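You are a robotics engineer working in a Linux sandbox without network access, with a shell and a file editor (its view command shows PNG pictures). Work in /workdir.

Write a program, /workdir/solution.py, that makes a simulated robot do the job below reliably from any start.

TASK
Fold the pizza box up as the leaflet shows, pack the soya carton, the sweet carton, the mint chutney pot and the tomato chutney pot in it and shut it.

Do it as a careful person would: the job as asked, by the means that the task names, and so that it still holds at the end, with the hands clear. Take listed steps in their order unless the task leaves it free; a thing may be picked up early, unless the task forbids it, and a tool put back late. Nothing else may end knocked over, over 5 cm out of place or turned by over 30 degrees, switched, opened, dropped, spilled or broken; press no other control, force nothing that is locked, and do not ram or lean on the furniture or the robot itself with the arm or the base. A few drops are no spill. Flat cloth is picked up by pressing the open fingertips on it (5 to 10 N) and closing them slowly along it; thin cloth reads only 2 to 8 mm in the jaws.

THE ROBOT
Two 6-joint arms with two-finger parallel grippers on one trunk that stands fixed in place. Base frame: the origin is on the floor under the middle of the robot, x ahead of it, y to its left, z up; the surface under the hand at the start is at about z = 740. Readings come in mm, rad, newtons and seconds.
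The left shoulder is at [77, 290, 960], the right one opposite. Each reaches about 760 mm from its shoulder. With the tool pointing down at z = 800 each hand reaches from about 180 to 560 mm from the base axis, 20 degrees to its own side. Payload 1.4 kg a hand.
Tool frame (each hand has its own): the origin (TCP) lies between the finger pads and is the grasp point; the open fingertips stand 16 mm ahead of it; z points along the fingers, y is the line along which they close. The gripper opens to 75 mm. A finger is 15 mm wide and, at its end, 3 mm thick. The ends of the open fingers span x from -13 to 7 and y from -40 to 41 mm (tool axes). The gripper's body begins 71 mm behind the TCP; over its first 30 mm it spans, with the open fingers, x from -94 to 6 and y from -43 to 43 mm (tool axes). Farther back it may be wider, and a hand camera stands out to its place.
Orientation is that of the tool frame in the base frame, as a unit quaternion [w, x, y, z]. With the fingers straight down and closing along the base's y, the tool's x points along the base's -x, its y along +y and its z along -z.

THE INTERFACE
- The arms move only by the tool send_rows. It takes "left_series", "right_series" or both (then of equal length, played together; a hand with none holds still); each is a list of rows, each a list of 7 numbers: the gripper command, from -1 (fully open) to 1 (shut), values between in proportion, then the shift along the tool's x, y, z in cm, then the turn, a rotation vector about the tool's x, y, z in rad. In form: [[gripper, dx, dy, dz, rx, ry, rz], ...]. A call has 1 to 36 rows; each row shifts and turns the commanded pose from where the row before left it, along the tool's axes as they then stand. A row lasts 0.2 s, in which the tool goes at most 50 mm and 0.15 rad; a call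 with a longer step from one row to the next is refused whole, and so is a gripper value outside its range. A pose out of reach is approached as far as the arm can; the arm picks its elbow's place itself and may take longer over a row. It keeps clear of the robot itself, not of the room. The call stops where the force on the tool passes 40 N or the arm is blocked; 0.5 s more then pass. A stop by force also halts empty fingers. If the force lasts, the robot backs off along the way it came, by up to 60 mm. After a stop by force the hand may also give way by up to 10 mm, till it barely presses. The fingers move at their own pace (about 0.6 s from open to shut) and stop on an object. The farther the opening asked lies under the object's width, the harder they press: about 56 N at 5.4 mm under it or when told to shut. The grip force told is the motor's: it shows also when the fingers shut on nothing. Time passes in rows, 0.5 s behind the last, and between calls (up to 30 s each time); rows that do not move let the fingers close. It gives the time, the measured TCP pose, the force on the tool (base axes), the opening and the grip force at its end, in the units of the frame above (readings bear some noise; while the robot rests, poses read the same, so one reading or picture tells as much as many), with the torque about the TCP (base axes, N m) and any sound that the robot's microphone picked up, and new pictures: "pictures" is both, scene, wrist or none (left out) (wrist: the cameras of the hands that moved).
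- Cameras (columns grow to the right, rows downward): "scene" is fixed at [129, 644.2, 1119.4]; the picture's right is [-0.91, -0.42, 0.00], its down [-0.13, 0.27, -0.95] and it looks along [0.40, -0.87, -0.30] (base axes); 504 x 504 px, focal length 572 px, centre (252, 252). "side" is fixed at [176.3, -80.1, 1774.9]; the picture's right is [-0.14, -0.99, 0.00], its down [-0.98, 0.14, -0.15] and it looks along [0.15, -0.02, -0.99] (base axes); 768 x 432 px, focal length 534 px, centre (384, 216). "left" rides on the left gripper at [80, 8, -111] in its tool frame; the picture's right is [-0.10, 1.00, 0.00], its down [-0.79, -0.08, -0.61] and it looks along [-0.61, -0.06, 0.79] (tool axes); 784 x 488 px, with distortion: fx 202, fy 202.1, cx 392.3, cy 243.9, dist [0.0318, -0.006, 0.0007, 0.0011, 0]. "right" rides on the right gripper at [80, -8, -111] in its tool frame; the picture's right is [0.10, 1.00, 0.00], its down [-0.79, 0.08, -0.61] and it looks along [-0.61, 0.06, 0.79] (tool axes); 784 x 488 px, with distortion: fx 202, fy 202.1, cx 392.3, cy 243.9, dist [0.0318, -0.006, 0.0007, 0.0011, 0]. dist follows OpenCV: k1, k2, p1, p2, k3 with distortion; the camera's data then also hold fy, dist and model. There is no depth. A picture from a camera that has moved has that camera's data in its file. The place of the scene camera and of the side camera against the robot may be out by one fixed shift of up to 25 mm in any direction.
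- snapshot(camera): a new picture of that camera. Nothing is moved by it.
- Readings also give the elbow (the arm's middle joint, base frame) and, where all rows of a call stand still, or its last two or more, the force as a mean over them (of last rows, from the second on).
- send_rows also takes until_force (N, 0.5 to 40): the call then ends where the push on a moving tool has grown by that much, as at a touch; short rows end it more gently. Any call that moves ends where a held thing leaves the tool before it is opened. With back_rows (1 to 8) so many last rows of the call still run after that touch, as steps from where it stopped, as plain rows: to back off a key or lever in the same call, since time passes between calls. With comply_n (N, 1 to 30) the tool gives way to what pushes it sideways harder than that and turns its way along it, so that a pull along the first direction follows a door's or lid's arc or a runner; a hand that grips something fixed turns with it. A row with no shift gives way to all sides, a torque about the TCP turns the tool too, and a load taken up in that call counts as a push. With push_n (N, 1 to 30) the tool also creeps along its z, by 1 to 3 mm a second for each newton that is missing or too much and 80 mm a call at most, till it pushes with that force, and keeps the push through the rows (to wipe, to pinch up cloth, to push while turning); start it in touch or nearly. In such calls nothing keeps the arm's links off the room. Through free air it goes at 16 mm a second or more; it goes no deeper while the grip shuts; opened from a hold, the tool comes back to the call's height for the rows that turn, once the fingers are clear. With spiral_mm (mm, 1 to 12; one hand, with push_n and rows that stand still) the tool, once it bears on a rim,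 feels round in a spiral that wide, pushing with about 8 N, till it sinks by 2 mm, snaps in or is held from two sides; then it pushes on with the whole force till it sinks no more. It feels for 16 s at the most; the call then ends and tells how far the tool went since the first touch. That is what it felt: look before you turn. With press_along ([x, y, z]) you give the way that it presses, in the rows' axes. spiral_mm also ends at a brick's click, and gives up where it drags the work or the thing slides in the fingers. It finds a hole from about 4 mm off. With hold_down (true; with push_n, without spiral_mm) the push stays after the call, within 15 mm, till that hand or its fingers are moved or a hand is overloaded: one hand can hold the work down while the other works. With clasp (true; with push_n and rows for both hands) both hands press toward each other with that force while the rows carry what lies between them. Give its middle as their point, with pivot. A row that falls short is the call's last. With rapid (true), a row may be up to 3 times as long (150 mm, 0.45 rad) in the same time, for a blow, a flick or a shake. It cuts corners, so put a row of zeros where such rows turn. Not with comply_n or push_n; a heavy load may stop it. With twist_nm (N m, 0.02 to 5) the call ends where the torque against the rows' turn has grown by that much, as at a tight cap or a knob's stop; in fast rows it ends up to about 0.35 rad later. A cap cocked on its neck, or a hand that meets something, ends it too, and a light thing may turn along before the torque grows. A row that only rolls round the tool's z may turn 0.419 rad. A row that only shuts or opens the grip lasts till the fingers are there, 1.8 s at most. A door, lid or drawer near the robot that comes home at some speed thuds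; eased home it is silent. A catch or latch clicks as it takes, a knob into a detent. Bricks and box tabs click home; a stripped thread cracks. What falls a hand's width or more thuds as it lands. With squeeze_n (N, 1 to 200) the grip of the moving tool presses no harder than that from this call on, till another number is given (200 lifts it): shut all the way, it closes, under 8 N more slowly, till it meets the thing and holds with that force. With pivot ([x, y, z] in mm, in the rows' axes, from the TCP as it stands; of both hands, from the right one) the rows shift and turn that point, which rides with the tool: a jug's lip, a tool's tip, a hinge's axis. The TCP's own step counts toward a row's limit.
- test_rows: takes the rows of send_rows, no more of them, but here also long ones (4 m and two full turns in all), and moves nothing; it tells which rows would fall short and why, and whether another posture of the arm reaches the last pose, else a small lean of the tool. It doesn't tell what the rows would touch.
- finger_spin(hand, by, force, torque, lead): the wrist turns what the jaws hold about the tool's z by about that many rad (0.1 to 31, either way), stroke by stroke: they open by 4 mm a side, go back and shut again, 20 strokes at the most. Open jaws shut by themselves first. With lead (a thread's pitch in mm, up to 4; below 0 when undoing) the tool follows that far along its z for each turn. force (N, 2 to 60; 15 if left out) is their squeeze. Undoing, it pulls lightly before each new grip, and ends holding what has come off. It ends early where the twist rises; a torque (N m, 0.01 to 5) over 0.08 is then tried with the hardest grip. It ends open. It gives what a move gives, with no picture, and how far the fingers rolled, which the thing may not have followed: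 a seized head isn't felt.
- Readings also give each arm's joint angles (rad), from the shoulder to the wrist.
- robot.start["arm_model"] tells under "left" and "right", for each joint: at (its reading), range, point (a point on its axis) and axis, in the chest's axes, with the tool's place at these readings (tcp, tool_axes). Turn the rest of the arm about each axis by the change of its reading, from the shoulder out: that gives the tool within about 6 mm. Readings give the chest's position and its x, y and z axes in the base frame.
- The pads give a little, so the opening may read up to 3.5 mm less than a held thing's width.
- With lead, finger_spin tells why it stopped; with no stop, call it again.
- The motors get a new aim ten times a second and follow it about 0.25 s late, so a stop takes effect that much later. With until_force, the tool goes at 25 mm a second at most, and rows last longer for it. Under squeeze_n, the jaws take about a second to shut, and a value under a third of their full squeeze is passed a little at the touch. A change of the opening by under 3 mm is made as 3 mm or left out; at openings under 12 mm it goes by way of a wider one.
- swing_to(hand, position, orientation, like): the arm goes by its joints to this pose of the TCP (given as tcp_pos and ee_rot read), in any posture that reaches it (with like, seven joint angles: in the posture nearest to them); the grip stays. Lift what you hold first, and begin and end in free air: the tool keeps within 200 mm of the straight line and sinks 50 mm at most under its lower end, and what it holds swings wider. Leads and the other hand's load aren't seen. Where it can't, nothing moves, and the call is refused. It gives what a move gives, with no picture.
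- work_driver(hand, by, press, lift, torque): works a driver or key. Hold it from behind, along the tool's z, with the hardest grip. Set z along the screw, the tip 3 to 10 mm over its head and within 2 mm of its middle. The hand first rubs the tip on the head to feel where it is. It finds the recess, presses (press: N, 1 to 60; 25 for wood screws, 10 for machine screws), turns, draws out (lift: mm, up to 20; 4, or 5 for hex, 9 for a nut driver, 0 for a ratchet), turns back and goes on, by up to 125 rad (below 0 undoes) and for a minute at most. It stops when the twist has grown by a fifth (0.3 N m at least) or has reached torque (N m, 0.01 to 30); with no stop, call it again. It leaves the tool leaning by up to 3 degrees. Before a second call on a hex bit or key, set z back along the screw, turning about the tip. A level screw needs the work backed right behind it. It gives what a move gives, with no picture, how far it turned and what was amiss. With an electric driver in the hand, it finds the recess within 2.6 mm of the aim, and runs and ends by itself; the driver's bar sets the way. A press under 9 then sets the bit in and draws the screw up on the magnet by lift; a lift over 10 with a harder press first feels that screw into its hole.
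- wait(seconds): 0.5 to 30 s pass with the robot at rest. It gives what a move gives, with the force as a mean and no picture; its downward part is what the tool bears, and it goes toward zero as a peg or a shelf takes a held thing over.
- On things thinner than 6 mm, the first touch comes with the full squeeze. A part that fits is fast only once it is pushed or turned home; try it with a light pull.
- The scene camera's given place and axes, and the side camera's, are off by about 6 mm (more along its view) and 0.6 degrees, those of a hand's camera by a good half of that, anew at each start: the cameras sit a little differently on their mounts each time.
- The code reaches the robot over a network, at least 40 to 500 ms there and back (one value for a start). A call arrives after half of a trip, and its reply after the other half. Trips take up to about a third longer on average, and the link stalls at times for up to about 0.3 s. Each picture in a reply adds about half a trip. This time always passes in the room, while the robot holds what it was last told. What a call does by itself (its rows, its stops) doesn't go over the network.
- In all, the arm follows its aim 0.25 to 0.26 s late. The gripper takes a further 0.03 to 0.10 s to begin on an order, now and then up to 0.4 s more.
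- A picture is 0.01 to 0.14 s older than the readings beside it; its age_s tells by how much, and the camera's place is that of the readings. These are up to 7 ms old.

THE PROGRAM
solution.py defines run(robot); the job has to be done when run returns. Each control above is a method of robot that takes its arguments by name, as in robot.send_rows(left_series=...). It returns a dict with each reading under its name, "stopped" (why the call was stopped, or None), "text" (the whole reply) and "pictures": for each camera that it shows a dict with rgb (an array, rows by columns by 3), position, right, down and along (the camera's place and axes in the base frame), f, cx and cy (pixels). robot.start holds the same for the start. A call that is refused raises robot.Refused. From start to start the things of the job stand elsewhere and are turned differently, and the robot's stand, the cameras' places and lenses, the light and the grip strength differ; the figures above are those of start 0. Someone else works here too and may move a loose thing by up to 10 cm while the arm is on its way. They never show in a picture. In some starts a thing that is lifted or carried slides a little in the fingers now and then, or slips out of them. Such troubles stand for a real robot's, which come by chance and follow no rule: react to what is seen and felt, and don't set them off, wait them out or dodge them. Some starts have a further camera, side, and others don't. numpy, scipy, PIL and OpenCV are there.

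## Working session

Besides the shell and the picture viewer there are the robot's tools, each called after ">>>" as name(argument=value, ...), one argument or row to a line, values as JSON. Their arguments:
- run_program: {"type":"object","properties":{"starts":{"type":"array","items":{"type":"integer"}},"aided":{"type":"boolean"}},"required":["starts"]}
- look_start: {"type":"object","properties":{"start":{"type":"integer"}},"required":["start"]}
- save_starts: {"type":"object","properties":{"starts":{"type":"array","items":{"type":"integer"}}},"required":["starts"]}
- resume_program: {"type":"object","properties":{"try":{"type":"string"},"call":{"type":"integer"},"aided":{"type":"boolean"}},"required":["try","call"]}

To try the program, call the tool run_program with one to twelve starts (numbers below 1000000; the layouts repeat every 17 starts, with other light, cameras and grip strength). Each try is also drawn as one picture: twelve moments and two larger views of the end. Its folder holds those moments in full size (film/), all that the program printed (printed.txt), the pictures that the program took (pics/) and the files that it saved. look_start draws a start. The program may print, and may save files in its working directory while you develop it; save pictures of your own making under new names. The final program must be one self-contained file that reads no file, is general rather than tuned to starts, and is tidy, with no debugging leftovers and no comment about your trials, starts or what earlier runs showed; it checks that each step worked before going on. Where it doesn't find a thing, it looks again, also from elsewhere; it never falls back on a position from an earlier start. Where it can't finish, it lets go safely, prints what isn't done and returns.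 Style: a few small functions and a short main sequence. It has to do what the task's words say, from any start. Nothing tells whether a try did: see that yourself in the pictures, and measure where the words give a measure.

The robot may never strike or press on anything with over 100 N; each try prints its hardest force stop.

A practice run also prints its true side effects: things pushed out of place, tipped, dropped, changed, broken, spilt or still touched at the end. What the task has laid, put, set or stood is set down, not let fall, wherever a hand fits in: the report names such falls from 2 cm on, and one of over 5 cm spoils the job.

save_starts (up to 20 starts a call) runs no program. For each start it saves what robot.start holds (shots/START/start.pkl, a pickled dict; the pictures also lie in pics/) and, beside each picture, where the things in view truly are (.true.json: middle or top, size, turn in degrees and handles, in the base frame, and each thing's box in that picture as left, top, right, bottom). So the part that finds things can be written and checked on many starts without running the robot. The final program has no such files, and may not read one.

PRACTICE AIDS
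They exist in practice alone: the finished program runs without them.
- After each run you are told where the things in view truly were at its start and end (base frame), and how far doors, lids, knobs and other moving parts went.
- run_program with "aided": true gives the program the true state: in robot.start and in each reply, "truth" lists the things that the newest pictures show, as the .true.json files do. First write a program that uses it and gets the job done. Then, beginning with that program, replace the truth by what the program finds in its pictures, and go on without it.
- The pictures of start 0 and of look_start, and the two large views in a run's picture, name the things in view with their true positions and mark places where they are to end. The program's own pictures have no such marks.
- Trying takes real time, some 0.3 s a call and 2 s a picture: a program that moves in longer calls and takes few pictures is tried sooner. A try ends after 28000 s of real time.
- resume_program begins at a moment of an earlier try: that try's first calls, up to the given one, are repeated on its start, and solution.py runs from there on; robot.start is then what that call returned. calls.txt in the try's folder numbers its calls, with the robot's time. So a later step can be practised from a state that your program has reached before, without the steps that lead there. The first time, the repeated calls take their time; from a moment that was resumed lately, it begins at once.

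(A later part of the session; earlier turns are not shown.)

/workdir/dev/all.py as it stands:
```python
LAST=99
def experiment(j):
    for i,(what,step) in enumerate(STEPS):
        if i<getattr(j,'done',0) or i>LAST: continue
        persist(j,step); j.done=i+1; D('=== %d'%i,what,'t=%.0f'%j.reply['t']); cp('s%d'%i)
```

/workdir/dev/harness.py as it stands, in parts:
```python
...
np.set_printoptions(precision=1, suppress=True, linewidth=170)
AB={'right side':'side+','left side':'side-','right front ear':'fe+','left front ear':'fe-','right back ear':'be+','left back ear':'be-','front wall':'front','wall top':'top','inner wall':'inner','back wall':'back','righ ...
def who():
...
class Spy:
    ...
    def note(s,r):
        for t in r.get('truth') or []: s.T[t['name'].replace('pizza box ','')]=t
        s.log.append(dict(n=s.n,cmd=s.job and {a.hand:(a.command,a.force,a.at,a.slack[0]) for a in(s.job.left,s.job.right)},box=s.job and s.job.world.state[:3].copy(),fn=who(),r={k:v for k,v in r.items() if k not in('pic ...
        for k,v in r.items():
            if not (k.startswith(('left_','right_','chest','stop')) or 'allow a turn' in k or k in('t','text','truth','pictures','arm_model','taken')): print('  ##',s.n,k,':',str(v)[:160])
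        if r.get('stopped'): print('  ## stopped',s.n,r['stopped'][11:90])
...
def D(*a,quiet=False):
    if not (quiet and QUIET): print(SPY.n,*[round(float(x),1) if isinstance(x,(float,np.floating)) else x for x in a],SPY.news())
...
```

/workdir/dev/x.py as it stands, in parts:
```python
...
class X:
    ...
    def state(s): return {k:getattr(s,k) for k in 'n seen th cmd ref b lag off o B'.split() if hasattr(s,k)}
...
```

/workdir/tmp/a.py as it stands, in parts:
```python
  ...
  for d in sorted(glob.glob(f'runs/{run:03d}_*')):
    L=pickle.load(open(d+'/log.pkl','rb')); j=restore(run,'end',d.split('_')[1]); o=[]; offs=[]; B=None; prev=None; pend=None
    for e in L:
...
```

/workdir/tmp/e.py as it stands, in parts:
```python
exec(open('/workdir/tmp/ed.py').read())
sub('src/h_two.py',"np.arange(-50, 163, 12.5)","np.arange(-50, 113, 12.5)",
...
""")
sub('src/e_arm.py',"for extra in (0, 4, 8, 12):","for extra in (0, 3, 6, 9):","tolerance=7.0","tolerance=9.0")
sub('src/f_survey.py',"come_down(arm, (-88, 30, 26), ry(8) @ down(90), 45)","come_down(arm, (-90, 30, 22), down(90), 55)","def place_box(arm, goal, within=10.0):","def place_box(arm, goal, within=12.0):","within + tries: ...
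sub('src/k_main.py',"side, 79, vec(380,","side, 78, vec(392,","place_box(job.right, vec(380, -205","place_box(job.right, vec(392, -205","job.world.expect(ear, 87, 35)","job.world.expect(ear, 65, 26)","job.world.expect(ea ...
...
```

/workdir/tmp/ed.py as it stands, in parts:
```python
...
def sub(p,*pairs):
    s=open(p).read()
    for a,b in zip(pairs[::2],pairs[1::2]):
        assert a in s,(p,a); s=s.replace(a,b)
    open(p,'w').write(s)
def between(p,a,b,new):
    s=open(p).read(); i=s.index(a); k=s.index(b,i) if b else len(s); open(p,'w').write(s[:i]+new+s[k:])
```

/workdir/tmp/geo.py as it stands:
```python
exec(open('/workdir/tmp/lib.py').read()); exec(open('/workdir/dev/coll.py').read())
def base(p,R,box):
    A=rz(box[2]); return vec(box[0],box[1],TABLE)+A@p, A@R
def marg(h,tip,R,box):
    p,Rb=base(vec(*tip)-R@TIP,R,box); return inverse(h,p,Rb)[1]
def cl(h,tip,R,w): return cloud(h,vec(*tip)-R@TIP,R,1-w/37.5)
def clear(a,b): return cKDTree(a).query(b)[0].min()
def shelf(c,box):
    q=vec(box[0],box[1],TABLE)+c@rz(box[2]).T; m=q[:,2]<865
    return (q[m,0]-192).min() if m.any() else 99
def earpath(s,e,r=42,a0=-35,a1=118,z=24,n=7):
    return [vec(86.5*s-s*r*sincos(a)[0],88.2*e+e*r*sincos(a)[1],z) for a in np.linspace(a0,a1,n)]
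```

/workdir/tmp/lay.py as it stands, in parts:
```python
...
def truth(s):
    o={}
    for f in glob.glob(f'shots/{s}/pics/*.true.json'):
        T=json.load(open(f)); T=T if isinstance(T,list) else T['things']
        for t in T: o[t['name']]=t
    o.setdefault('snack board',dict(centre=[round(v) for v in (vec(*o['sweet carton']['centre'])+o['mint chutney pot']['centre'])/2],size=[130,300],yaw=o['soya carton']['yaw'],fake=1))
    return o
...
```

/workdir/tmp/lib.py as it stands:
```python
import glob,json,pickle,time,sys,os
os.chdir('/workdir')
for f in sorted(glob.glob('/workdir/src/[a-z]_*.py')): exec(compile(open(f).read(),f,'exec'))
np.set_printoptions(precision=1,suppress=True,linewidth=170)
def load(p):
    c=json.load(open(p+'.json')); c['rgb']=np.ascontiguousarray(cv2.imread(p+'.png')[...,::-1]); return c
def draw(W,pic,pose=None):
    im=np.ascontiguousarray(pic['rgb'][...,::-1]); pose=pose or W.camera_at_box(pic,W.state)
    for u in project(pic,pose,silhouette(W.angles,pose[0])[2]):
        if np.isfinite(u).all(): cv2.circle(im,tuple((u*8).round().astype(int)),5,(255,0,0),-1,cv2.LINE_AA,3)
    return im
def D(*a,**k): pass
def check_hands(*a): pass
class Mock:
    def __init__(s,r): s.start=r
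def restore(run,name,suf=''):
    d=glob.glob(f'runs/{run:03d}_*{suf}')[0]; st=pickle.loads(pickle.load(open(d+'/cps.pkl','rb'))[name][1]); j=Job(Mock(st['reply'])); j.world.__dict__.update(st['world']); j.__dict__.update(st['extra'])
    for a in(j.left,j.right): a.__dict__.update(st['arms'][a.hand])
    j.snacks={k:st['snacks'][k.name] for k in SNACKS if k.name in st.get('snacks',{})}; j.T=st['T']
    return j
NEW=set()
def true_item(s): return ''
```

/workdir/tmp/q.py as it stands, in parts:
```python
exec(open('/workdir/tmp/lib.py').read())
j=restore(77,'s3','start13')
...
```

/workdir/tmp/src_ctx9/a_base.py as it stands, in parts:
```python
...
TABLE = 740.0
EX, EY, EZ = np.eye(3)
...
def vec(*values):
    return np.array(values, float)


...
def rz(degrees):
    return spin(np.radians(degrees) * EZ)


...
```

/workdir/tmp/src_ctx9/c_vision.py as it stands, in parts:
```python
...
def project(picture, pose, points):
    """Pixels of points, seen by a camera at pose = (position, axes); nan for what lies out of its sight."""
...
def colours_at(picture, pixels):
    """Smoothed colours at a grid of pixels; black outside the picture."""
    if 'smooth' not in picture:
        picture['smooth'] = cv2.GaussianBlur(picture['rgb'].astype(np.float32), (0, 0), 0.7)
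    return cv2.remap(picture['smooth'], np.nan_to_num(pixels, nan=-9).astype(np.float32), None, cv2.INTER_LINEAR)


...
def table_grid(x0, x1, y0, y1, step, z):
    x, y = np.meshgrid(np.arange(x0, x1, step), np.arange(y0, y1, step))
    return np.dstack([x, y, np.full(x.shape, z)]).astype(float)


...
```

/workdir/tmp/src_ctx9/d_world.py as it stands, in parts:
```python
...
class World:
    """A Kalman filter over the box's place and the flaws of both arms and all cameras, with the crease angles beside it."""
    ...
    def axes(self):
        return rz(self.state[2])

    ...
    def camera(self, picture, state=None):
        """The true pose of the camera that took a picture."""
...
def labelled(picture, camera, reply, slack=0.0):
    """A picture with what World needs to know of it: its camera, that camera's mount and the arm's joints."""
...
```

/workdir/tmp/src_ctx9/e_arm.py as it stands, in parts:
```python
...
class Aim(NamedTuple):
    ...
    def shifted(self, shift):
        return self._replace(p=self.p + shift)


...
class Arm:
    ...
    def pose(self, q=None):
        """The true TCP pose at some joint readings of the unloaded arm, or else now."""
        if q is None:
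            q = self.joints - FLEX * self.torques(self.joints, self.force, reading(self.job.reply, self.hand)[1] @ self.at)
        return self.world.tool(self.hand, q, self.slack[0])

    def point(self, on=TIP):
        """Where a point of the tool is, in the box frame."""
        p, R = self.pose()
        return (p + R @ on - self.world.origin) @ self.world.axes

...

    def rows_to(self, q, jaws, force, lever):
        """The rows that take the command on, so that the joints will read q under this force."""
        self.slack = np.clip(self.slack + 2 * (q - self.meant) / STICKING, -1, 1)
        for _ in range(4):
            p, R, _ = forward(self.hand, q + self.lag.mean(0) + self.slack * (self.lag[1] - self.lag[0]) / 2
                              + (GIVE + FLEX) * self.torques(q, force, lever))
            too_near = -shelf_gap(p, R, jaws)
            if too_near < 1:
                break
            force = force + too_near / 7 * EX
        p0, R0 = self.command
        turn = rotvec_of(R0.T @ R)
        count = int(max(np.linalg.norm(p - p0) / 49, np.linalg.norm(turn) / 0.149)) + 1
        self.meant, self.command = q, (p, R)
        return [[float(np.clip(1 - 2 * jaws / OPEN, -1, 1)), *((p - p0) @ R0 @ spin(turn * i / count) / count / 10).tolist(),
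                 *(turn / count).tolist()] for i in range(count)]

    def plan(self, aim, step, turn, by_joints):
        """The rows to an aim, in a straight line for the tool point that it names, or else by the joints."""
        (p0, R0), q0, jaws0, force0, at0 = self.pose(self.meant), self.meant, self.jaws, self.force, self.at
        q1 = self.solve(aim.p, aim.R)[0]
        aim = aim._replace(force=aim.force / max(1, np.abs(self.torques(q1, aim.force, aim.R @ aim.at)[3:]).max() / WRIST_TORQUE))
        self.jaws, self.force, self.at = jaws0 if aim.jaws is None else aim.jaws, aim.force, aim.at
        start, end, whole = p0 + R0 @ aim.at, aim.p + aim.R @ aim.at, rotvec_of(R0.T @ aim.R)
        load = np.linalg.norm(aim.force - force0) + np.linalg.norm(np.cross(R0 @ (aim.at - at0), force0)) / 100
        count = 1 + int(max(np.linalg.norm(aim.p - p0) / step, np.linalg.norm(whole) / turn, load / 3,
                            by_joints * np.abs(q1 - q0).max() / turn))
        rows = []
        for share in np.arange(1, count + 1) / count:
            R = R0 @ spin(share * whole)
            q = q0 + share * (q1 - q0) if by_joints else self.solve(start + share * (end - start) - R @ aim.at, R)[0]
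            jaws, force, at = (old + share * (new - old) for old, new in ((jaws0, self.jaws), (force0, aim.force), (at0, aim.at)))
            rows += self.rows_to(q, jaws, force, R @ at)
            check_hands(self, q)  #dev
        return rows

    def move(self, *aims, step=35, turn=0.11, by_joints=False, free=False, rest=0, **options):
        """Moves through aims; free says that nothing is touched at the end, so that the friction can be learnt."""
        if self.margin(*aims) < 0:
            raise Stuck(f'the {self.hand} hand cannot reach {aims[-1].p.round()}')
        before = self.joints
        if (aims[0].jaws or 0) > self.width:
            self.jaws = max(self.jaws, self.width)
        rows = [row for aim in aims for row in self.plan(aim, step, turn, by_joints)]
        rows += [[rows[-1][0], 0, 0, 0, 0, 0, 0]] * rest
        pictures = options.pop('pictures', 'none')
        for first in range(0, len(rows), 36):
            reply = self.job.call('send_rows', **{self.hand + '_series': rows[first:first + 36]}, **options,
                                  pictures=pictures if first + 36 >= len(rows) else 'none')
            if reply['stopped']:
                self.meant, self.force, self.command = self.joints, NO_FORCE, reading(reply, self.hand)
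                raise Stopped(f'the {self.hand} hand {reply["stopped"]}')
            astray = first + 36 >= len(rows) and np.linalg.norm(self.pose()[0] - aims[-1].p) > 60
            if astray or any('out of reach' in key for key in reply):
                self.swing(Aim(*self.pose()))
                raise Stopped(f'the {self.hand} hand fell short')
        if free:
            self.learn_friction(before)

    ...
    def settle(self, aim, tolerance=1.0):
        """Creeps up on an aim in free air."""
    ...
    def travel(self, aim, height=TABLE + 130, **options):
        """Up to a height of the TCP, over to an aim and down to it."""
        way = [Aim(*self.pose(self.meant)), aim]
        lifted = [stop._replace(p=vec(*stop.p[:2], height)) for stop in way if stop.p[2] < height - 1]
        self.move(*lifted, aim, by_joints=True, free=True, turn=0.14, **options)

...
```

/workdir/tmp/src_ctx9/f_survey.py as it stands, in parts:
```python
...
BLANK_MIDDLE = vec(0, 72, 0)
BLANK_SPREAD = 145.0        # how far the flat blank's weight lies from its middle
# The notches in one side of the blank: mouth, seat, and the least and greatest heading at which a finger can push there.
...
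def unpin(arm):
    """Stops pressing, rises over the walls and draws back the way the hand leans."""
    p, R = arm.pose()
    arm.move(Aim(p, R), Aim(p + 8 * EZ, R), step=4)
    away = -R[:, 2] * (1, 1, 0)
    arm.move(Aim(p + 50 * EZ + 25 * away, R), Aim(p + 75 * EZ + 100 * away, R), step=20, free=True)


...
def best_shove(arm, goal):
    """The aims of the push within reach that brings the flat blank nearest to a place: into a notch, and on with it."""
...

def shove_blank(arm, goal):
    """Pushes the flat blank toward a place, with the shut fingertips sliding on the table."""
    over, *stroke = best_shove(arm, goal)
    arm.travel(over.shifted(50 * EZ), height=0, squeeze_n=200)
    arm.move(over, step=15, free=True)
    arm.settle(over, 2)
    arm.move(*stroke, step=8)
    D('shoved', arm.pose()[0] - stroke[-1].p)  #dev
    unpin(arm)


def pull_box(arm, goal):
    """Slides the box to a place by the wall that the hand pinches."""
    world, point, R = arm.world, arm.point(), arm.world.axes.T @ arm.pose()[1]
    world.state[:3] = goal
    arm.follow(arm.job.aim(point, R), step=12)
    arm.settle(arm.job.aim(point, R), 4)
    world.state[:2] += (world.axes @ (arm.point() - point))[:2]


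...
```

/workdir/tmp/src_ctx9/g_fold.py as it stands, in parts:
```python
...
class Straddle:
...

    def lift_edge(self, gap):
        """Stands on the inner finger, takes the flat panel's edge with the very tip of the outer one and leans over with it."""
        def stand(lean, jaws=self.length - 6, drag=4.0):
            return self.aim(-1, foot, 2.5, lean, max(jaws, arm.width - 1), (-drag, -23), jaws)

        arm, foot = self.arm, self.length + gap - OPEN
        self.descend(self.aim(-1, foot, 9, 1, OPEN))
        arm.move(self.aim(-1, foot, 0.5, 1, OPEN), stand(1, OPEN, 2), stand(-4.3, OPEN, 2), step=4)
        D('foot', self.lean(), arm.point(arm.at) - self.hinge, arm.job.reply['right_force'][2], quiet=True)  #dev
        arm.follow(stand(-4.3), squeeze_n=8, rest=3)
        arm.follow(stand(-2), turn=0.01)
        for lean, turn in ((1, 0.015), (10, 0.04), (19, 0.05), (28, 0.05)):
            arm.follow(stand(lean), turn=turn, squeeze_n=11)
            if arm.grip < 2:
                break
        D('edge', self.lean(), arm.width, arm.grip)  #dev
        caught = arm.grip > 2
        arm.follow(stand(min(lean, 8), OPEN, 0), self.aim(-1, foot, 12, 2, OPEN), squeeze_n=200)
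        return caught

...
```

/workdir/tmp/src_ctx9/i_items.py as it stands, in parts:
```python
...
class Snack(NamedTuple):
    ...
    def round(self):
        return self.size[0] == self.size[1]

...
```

```bash
cd /workdir && cat > tmp/catch.py <<'E'
exec(open('/workdir/tmp/lib.py').read())
import itertools
for run in map(int,sys.argv[1:]):
  for d in sorted(glob.glob(f'runs/{run:03d}_*')):
    L=pickle.load(open(d+'/log.pkl','rb')); j=restore(run,'end',d.split('_')[1]); a=j.right; T={}
    for k,g in itertools.groupby(L,lambda e:e['fn'][0]=='lift_edge'):
        o=[]
        for e in g:
            r=e['r']
            for t in r.get('truth') or []: T[t['name'].replace('pizza box ','')]=t
            if k:
                j.reply=r; _,a.force,a.at,a.slack[0]=e['cmd']['right']; j.world.state[:3]=e['box']; p,R=a.pose(); P=a.point(); s=np.sign(P[0]); y=j.world.axes.T@R[:,1]
                n=('right ' if s>0 else 'left ')+('side' if P[1]<120 else 'lid wing') if P[1]<300 else 'lid flap'
                o.append('%.0f/%.0f/%.0f:%.0f'%(np.degrees(np.arcsin(y[2]))*np.sign(y[0]*s if P[1]<300 else y[1]),a.width,a.grip,T[n]['now']))
        if k: print(d[5:].replace('_start',' '),n[0],n[-4:],*o)
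E
python3 tmp/catch.py 77 78 | cut -c1-150
```

```text
077 0 l side 1/75/0:0 -2/75/0:0 -2/75/0:0 -2/67/11:0 -1/64/13:1 11/46/0:0 22/42/0:0 30/42/0:0 9/75/0:0 -3/75/0:0
077 0 l side 1/75/0:2 -2/75/0:2 -2/66/4:2 -1/64/12:3 10/47/0:0 22/43/0:0 30/42/0:0 9/75/0:0 -2/75/0:0
077 0 l side 1/74/0:1 -2/74/0:1 -2/68/6:1 -2/66/11:2 10/49/0:0 22/45/0:0 29/45/0:0 9/75/0:0 -3/75/0:0
077 0 l side 2/75/0:0 -2/75/0:0 -2/74/0:0 -3/64/8:-0 -1/62/10:2 11/43/0:0 22/42/0:0 29/42/0:0 9/75/0:0 -3/75/0:0
077 0 l side 1/75/0:0 -2/75/0:0 -2/67/9:0 -1/64/13:2 11/61/0:0 20/44/0:0 30/43/0:0 9/74/0:0 -2/75/0:0
077 0 l side 2/75/0:3 -2/75/0:3 -2/75/0:3 -2/64/6:3 -1/62/8:4 12/60/10:20 22/44/0:6 30/44/0:6 9/75/0:6 -3/75/0:6
077 0 r side 0/74/0:0 -3/75/0:0 -3/65/2:0 -2/58/11:1 11/58/8:15 20/43/0:0 29/43/0:0 9/75/0:0 -3/75/0:0
077 0 r side 1/75/0:0 -2/75/0:0 -3/60/3:0 -1/56/11:2 12/56/8:16 22/53/10:27 31/50/8:35 10/74/0:13 -3/75/0:13
077 12 l side 1/75/0:0 -2/75/0:0 -2/74/0:0 -3/68/9:0 -1/65/8:1 12/62/12:18 23/60/9:31 31/58/8:41 11/74/0:16 -4/75/0:16
077 12 r side 1/75/0:0 -3/75/0:0 -3/71/8:0 -3/71/8:0 8/44/0:0 20/43/0:0 29/43/0:0 8/74/0:0 -3/75/0:0
077 12 r side 1/75/0:0 -3/75/0:0 -3/69/13:0 -3/69/13:0 8/48/0:0 20/44/0:0 29/44/0:0 8/75/0:0 -3/75/0:0
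077 12 r side 1/75/0:0 -3/75/0:0 -3/71/13:0 -3/71/13:0 8/51/0:0 19/44/0:0 28/43/0:0 8/75/0:0 -3/75/0:0
077 12 r side 0/75/0:1 -3/75/0:1 -4/72/10:1 -4/72/9:1 8/52/0:1 20/44/0:1 28/44/0:1 8/75/0:1 -4/75/0:1
077 12 r side 1/75/0:1 -2/75/0:1 -3/65/4:1 -2/63/12:2 10/62/8:17 21/59/11:30 29/57/9:40 9/74/0:15 -3/75/0:15
077 13 l side 1/75/0:0 -2/75/0:0 -2/75/0:0 -3/68/9:0 -2/66/15:1 12/65/10:19 22/63/8:32 30/59/7:41 11/74/0:16 -3/75/0:16
077 13 r side 1/74/0:0 -2/74/0:0 -3/62/3:0 -1/57/10:1 12/56/7:16 22/54/9:28 31/53/9:37 10/74/0:14 -3/74/0:14
077 3 l side 1/75/0:0 -2/75/0:0 -2/67/9:0 -1/66/7:1 11/66/10:18 20/44/0:6 30/44/0:6 9/75/0:6 -3/75/0:6
077 3 r side 0/75/0:0 -3/75/0:0 -3/66/4:0 -2/59/14:1 11/58/10:16 21/57/11:28 30/55/8:37 9/74/0:14 -3/75/0:14
077 5 l side 1/75/0:-0 -2/74/0:-0 -1/53/7:-0 1/44/0:0 14/43/0:0 24/43/0:0 30/43/0:0 10/74/0:0 -3/74/0:0
077 5 l side 1/75/0:0 -2/75/0:0 -2/75/0:0 -2/67/9:0 -2/63/12:0 11/62/8:18 22/60/9:30 30/58/8:40 10/74/0:16 -3/75/0:16
077 5 r side 1/74/0:0 -2/74/0:0 -3/66/6:0 -2/63/8:-0 11/62/11:16 21/60/12:29 29/58/9:39 9/75/0:15 -3/75/0:15
078 0 l side -4/74/0:0 -2/60/9:-0 1/60/8:4 4/60/7:8 12/45/0:2 12/74/0:2 2/75/0:2
078 0 l side -3/74/0:2 -3/62/5:2 0/61/6:5 4/61/10:9 12/60/11:20 21/59/10:31 29/57/7:38 10/75/0:15 2/75/0:15
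078 0 l side -3/74/0:23 -2/61/5:23 1/53/8:27 4/50/10:32 14/47/8:41 22/44/2:49 11/74/0:23 2/75/0:23
078 0 r side -4/74/0:0 -3/52/4:0 1/50/6:4 4/50/10:8 14/50/8:17 23/49/10:26 32/49/8:35 11/75/0:13 2/75/0:13
078 0 r side -3/74/0:16 -3/66/5:16 -1/54/8:17 4/52/13:23 12/52/10:32 22/48/8:41 31/45/6:48 11/74/0:21 2/75/0:21
078 13 l side -3/74/0:0 -2/62/5:0 1/59/6:3 4/59/11:7 13/58/7:17 21/43/0:3 10/74/0:3 2/75/0:3
078 13 l side -4/74/0:3 -2/60/5:3 1/56/10:6 4/56/10:9 13/55/7:19 22/54/7:29 29/42/0:10 10/74/0:10 3/75/0:10
078 13 l side -3/74/0:10 -3/59/6:10 1/58/10:14 4/58/9:17 13/57/8:28 22/56/9:39 29/53/8:44 9/74/0:19 2/74/0:19
078 13 r side -3/74/0:0 -3/64/7:0 -0/58/7:2 3/58/11:7 12/57/9:16 20/46/0:4 10/74/0:4 2/75/0:4
078 13 r side -3/74/0:4 -3/67/6:4 -1/61/20:5 2/60/10:10 12/60/7:18 21/59/9:30 30/58/9:40 10/75/0:16 3/75/0:16
078 14 l side -3/74/0:0 -2/61/10:-0 1/61/8:4 4/61/7:8 12/58/7:17 21/44/0:3 11/74/0:3 2/75/0:3
078 14 l side -3/74/0:3 -2/64/6:3 0/59/7:8 4/59/11:12 13/58/8:18 22/57/9:28 29/45/0:11 10/74/0:11 2/75/0:11
078 14 l side -2/74/0:11 -2/64/6:11 0/59/9:13 3/59/8:17 12/54/9:27 21/46/8:31 30/46/16:39 10/74/0:15 2/75/0:15
078 14 l side -3/74/0:23 -2/66/5:23 -0/54/10:26 4/51/9:31 13/48/8:41 20/44/2:46 10/74/0:23 3/74/0:23
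078 14 r side -3/75/0:0 -3/59/2:0 0/52/7:4 4/52/7:8 9/48/0:0
078 14 r side -3/75/0:0 -3/55/3:0 0/53/6:4 4/51/12:7 13/51/9:17 22/50/7:26 31/45/0:8 12/74/0:8 2/75/0:8
078 14 r side -4/74/0:8 -3/58/3:8 1/54/6:12 4/52/13:16 13/52/9:26 22/46/14:31 32/46/13:40 11/75/0:15 2/75/0:15
078 14 r side -3/74/0:20 -3/60/4:20 0/50/10:24 4/49/8:28 13/46/8:38 23/46/5:47 32/45/1:57 12/74/0:25 3/74/0:25
078 4 l side -4/74/0:-0 -1/45/0:-0 4/45/0:0 7/44/0:0 7/74/0:0 2/75/0:0
078 4 l side -4/74/0:0 -2/58/6:0 1/58/5:4 4/57/11:8 13/57/7:18 22/56/8:29 29/43/0:11 11/74/0:11 3/75/0:11
078 4 l side -3/74/0:11 -2/61/5:11 1/58/10:15 4/58/8:19 13/54/9:28 22/46/13:31 29/46/7:38 9/74/0:14 2/75/0:14
078 4 l side -3/74/0:21 -3/63/6:21 0/55/8:25 4/52/9:30 14/45/6:40 20/44/2:46 10/74/0:23 2/75/0:23
078 4 r side -4/75/0:0 -3/59/5:0 1/52/7:4 4/52/10:8 13/52/8:17 22/51/9:26 31/50/7:35 11/74/0:13 2/74/0:13
078 4 r side -4/75/0:19 -3/60/2:19 1/50/6:22 5/48/12:27 14/48/9:36 23/44/8:45 32/44/7:54 11/74/0:23 2/75/0:23
```

```bash
cd /workdir && cat tmp/top.py | head -30; cat tmp/crop.py; ls shots | tr '\n' ' '; ls shots/8/pics runs/078_start14/pics | head -40 | tr '\n' ' '; ls runs/078_start14/film; S=start14 X=xxx ./sm 78 "" 0;  S=start8 X=xxx ./sm 75 "" 0
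```

```text
exec(open('/workdir/tmp/lay.py').read().split("if __name__")[0])
ims=[]
for s in range(17):
    st=pickle.load(open(f'shots/{s}/start.pkl','rb')); W=World()
    g=table_grid(100,900,-750,550,4.,TABLE); acc=np.zeros(g.shape,np.float32); bw=np.zeros(g.shape[:2])
    for c,p in st['pictures'].items():
        pic=labelled(p,c,st); cam=W.camera(pic); col=colours_at(pic,project(pic,cam,g)); d=g-cam[0]; r=np.linalg.norm(d,axis=2)
        w=(col.sum(2)>0)*(-d[...,2]/r)*pic['f']**2/r**2*(0.02+(col.mean(2)>70)); m=w>bw; acc[m]=col[m]; bw[m]=w[m]
    im=np.ascontiguousarray(acc.transpose(1,0,2)[::-1,::-1,::-1].astype(np.uint8)); cv2.putText(im,str(s),(5,20),0,.7,(0,0,255),2); ims.append(im)
ims+=[ims[0]*0]*3
cv2.imwrite('tmp/a.png',np.vstack([np.hstack(ims[i:i+4]) for i in range(0,20,4)]))
import sys,glob,cv2,numpy as np
d=glob.glob(f'/workdir/runs/{int(sys.argv[1]):03d}_*')[0]; cam=sys.argv[2]; x0,y0,x1,y1,k,cols=map(int,sys.argv[3:9])
fs=sorted(glob.glob(d+f'/pics/*_{cam}.png'))
if len(sys.argv)>9: fs=[fs[int(i)] for i in sys.argv[9].split(',')]
I=[cv2.resize(cv2.imread(f)[y0:y1,x0:x1],None,fx=k/10,fy=k/10,interpolation=cv2.INTER_CUBIC) for f in fs]
while len(I)%cols: I.append(I[0]*0)
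cv2.imwrite('/workdir/tmp/a.png',np.vstack([np.hstack(I[i:i+cols]) for i in range(0,len(I),cols)])); print(len(fs))
0 1 10 11 12 13 14 15 16 2 3 4 5 6 7 8 9 runs/078_start14/pics: 000_left.json 000_left.png 000_right.json 000_right.png 000_scene.json 000_scene.png 000_side.json 000_side.png 003_left.json 003_left.png 006_right.json 006_right.png 008_right.json 008_right.png 009_right.json 009_right.png 011_right.json 011_right.png 012_right.json 012_right.png 014_right.json 014_right.png 023_right.json 023_right.png 025_right.json 025_right.png 026_right.json 026_right.png 028_right.json 028_right.png 029_right.json 029_right.png 031_right.json 031_right.png 032_right.json 032_right.png 036_left.json 036_left.png 037_left.json 00_0s.png
01_46s.png
02_83s.png
03_121s.png
04_173s.png
05_245s.png
06_386s.png
07_531s.png
08_691s.png
09_807s.png
10_948s.png
11_1096s.png

078_start14
10 shove [-106 153] -120 140 [399 -148 181] @427,-91,209|14 shoved [-2 -1 -0] @404,-160,187|17 L|32 ==0 t105|

075_start8
10 shove [-106 153] -122 140 [381 -100 198] @426,-42,225|16 shoved [0 -2 0] lid=1 @377,-131,215|19 L be-=1|19 shove [-106 153] -107 130 [381 -194 186]|23 shoved [-2 -0 -1] @376,-206,197|26 L|26 shove [106 153] 99 50 [380 -176 187]|33 shoved [-3 7 -1] @381,-158,191|36 L|51 ==0 t139|
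```

```bash
cd /workdir && cat > tmp/top2.py <<'E'
exec(open('/workdir/tmp/lay.py').read().split("if __name__")[0])
ims=[]
for s in map(int,sys.argv[1:]):
    st=pickle.load(open(f'shots/{s}/start.pkl','rb')); W=World()
    g=table_grid(150,900,-700,480,2.5,TABLE); acc=np.zeros(g.shape,np.float32); bw=np.zeros(g.shape[:2])
    for c,p in st['pictures'].items():
        pic=labelled(p,c,st); cam=W.camera(pic); col=colours_at(pic,project(pic,cam,g)); d=g-cam[0]; r=np.linalg.norm(d,axis=2)
        w=(col.sum(2)>0)*(-d[...,2]/r)*pic['f']**2/r**2*(0.02+(col.mean(2)>70)); m=w>bw; acc[m]=col[m]; bw[m]=w[m]
    im=np.ascontiguousarray(acc.transpose(1,0,2)[::-1,::-1,::-1].astype(np.uint8)); cv2.putText(im,str(s),(5,20),0,.7,(0,0,255),2); ims.append(im)
while len(ims)%3: ims+=[ims[0]*0]
cv2.imwrite('tmp/a.png',np.vstack([np.hstack(ims[i:i+3]) for i in range(0,len(ims),3)]))
E
python3 tmp/top2.py 8 14 9 4 12 15; python3 - <<'E'
import cv2,glob,numpy as np
I=[cv2.imread(f) for f in [sorted(glob.glob('/workdir/runs/078_start14/film/*'))[i] for i in (0,2,11)]+[sorted(glob.glob('/workdir/runs/075_start8/film/*'))[i] for i in (0,3,6)]]
print(I[0].shape); I=[cv2.resize(i,None,fx=480/i.shape[1],fy=480/i.shape[1],interpolation=cv2.INTER_AREA) for i in I]
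cv2.imwrite('/workdir/tmp/b.png',np.vstack([np.hstack(I[:3]),np.hstack(I[3:])]))
E
```

```text
(400, 640, 3)
```

View /workdir/tmp/a.png

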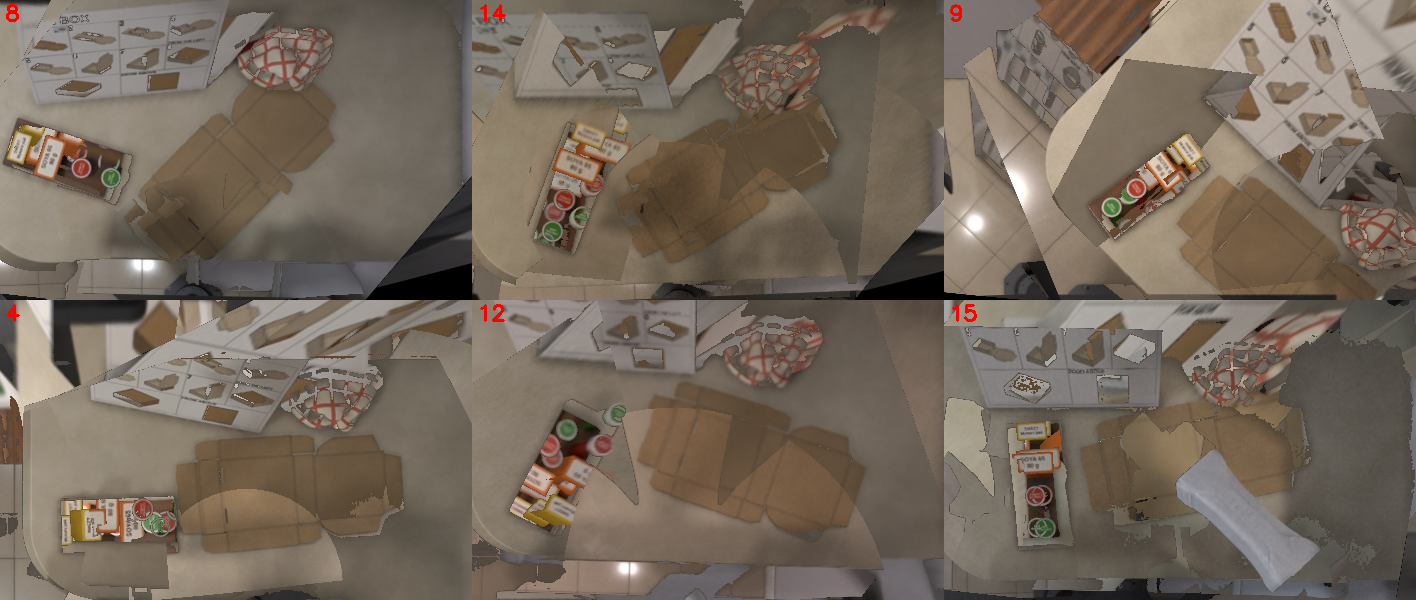

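View /workdir/tmp/b.png

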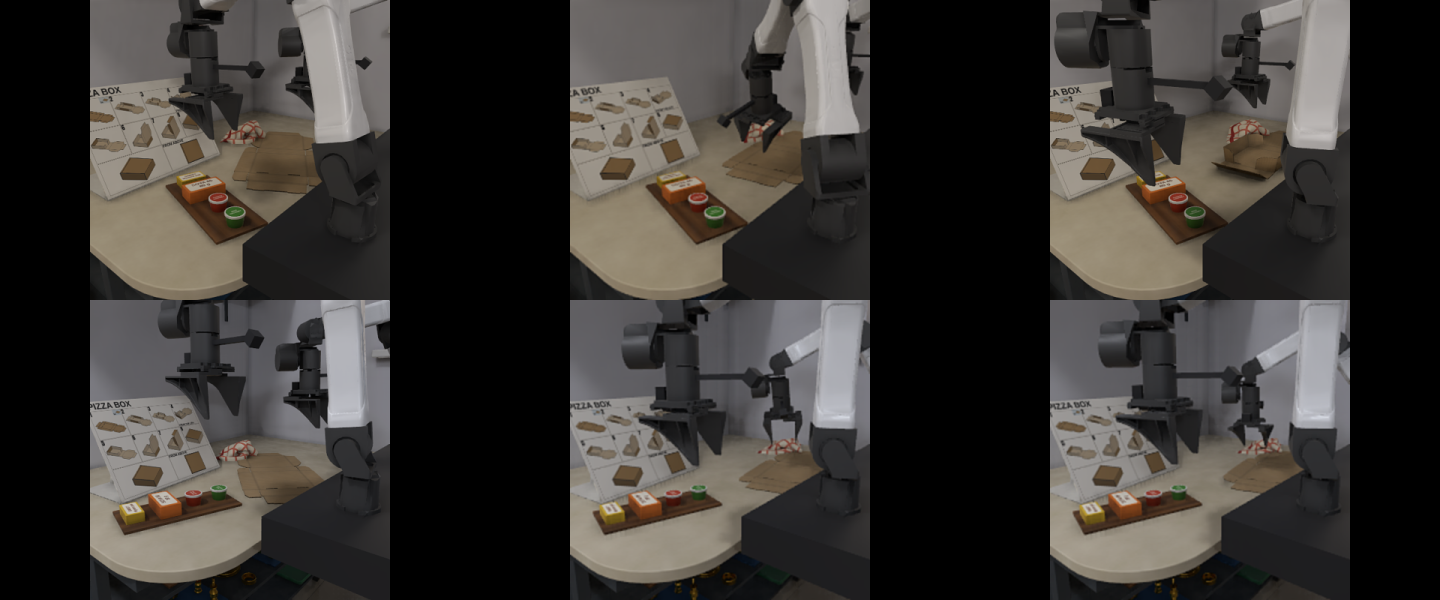

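```bash
cd /workdir && python3 - <<'E'
import cv2,glob,numpy as np
I=[]
for d,ix in(('078_start14',(1,4,7,11)),('075_start8',(1,4,7,13))):
    fs=sorted(glob.glob(f'/workdir/runs/{d}/pics/*_right.png')); I+=[cv2.imread(fs[i])[0:330,220:640] for i in ix]
cv2.imwrite('/workdir/tmp/b.png',np.vstack([np.hstack(I[:4]),np.hstack(I[4:])]))
E
grep -il towel shots/*/pics/*.true.json | head -3; cat tmp/lay.py | head -12
```

```text
shots/9/pics/000_left.true.json
shots/9/pics/000_right.true.json
shots/9/pics/000_scene.true.json
exec(open('/workdir/tmp/geo.py').read())
def truth(s):
    o={}
    for f in glob.glob(f'shots/{s}/pics/*.true.json'):
        T=json.load(open(f)); T=T if isinstance(T,list) else T['things']
        for t in T: o[t['name']]=t
    o.setdefault('snack board',dict(centre=[round(v) for v in (vec(*o['sweet carton']['centre'])+o['mint chutney pot']['centre'])/2],size=[130,300],yaw=o['soya carton']['yaw'],fake=1))
    return o
def rect(t):
    a,b=t['size'][0]/2,t['size'][1]/2; P=edge_samples(vec((a,b),(-a,b),(-a,-b),(a,-b)),3)[0]
    return (P@rz(t['yaw']).T)[:,:2]+t['centre'][:2]
ITEMS=['soya carton','sweet carton','mint chutney pot','tomato chutney pot']
```

View /workdir/tmp/b.png

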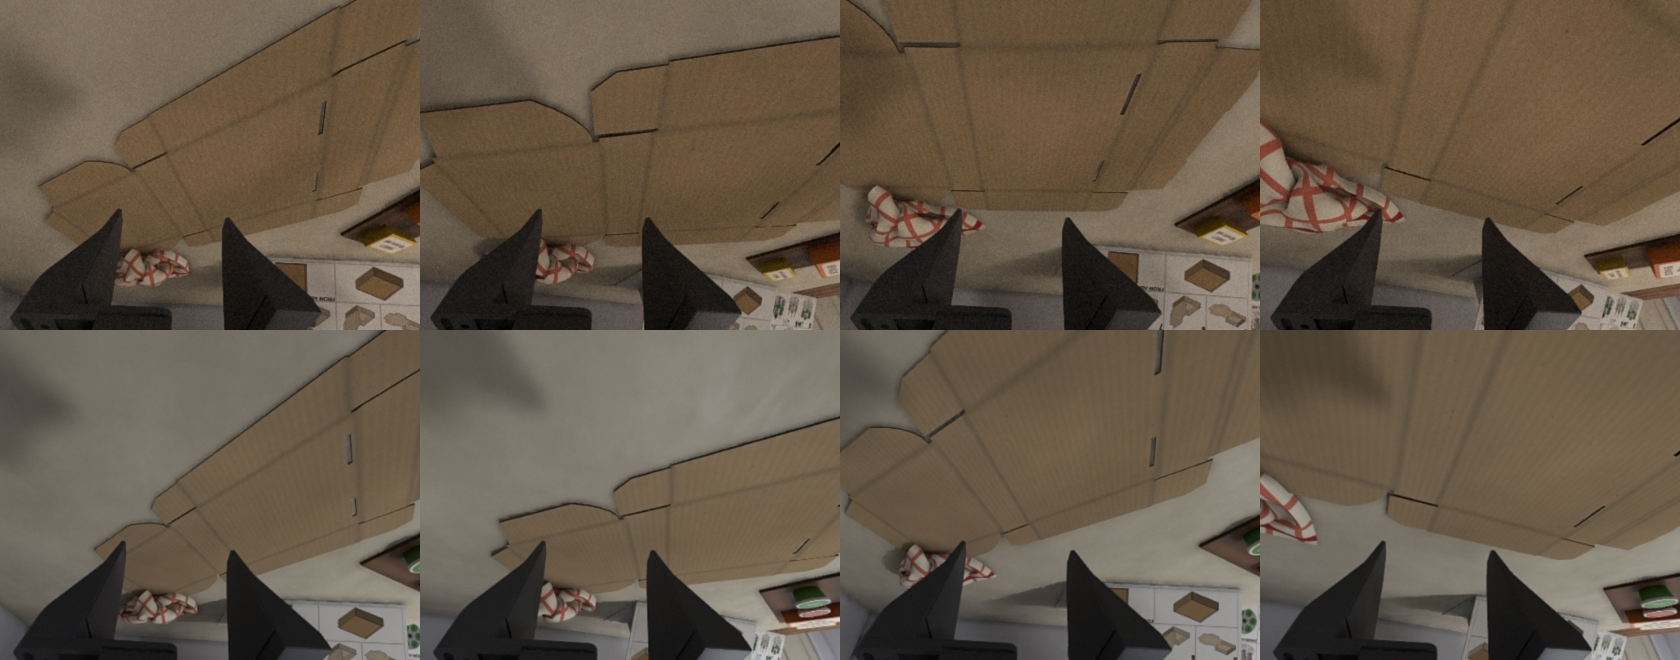

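```bash
cd /workdir && python3 - <<'E'
exec(open('/workdir/tmp/ed.py').read())
sub('src/e_arm.py',"def rows_to(self, q, jaws, force, lever):","def rows_to(self, q, jaws, force, lever, longest):",
"np.linalg.norm(p - p0) / 49,","np.linalg.norm(p - p0) / longest,",
"self.rows_to(q, jaws, force, R @ at)","self.rows_to(q, jaws, force, R @ at, 49 if step < 50 else 149)",
"**options,\n                                  pictures=","**options,\n                                  rapid=step >= 50, pictures=")
between('src/f_survey.py',"def shove_blank","def pull_box",'''def shove_blank(arm, goal):
    """Pushes the flat blank toward a place, with the shut fingertips sliding on the table.

    From the back of the table it is whisked out, so that a cloth which lies on its edge stays behind.
    """
    over, mouth, seat, end = best_shove(arm, goal)
    arm.travel(over.shifted(50 * EZ), height=0, squeeze_n=200)
    arm.move(over, step=15, free=True)
    arm.settle(over, 2)
    arm.move(mouth, seat, step=8)
    if (arm.world.origin + arm.world.axes @ FAR_WING)[0] > 585 and end.p[0] < seat.p[0] - 45:
        arm.move(end.shifted(0.2 * (seat.p - end.p)), step=120)
    else:
        arm.move(end, step=8)
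    D('shoved', arm.pose()[0] - end.p)  #dev
    unpin(arm)


''')
sub('src/f_survey.py',"BLANK_SPREAD =","FAR_WING = vec(-124, 240, 0)\nBLANK_SPREAD =")
sub('dev/all.py',"LAST=99","LAST=0")
E
python3 - <<'E'
exec(open('/workdir/tmp/lay.py').read().split("if __name__")[0])
print([t for n,t in truth(9).items() if 'towel' in n])
for s in range(17):
    b=truth(s)['pizza box']; print(s,(vec(*b['centre'])+rz(b['yaw'])@vec(-124,240,0))[:2].round(),end='; ')
E
./mk all
```

```text
[{'name': 'towel', 'centre': [306.0, -610.0, 763.0], 'corners': [[234.0, -567.0, 756.0], [273.0, -729.0, 741.0], [424.0, -538.0, 741.0], [347.0, -510.0, 743.0]], 'top_z': 808.0, 'own_corners': [[336.0, -664.0, 741.0], [261.0, -698.0, 741.0], [269.0, -690.0, 750.0], [413.0, -551.0, 741.0]], 'lies_open': 0.23}]
0 [ 573. -354.]; 1 [ 617. -274.]; 2 [ 410. -262.]; 3 [ 590. -375.]; 4 [ 555. -405.]; 5 [ 442. -385.]; 6 [ 502. -313.]; 7 [ 528. -483.]; 8 [ 683. -124.]; 9 [ 210. -574.]; 10 [ 530. -514.]; 11 [ 514. -419.]; 12 [ 559. -401.]; 13 [ 548. -400.]; 14 [ 652. -241.]; 15 [ 649. -290.]; 16 [ 465. -308.]; 
```

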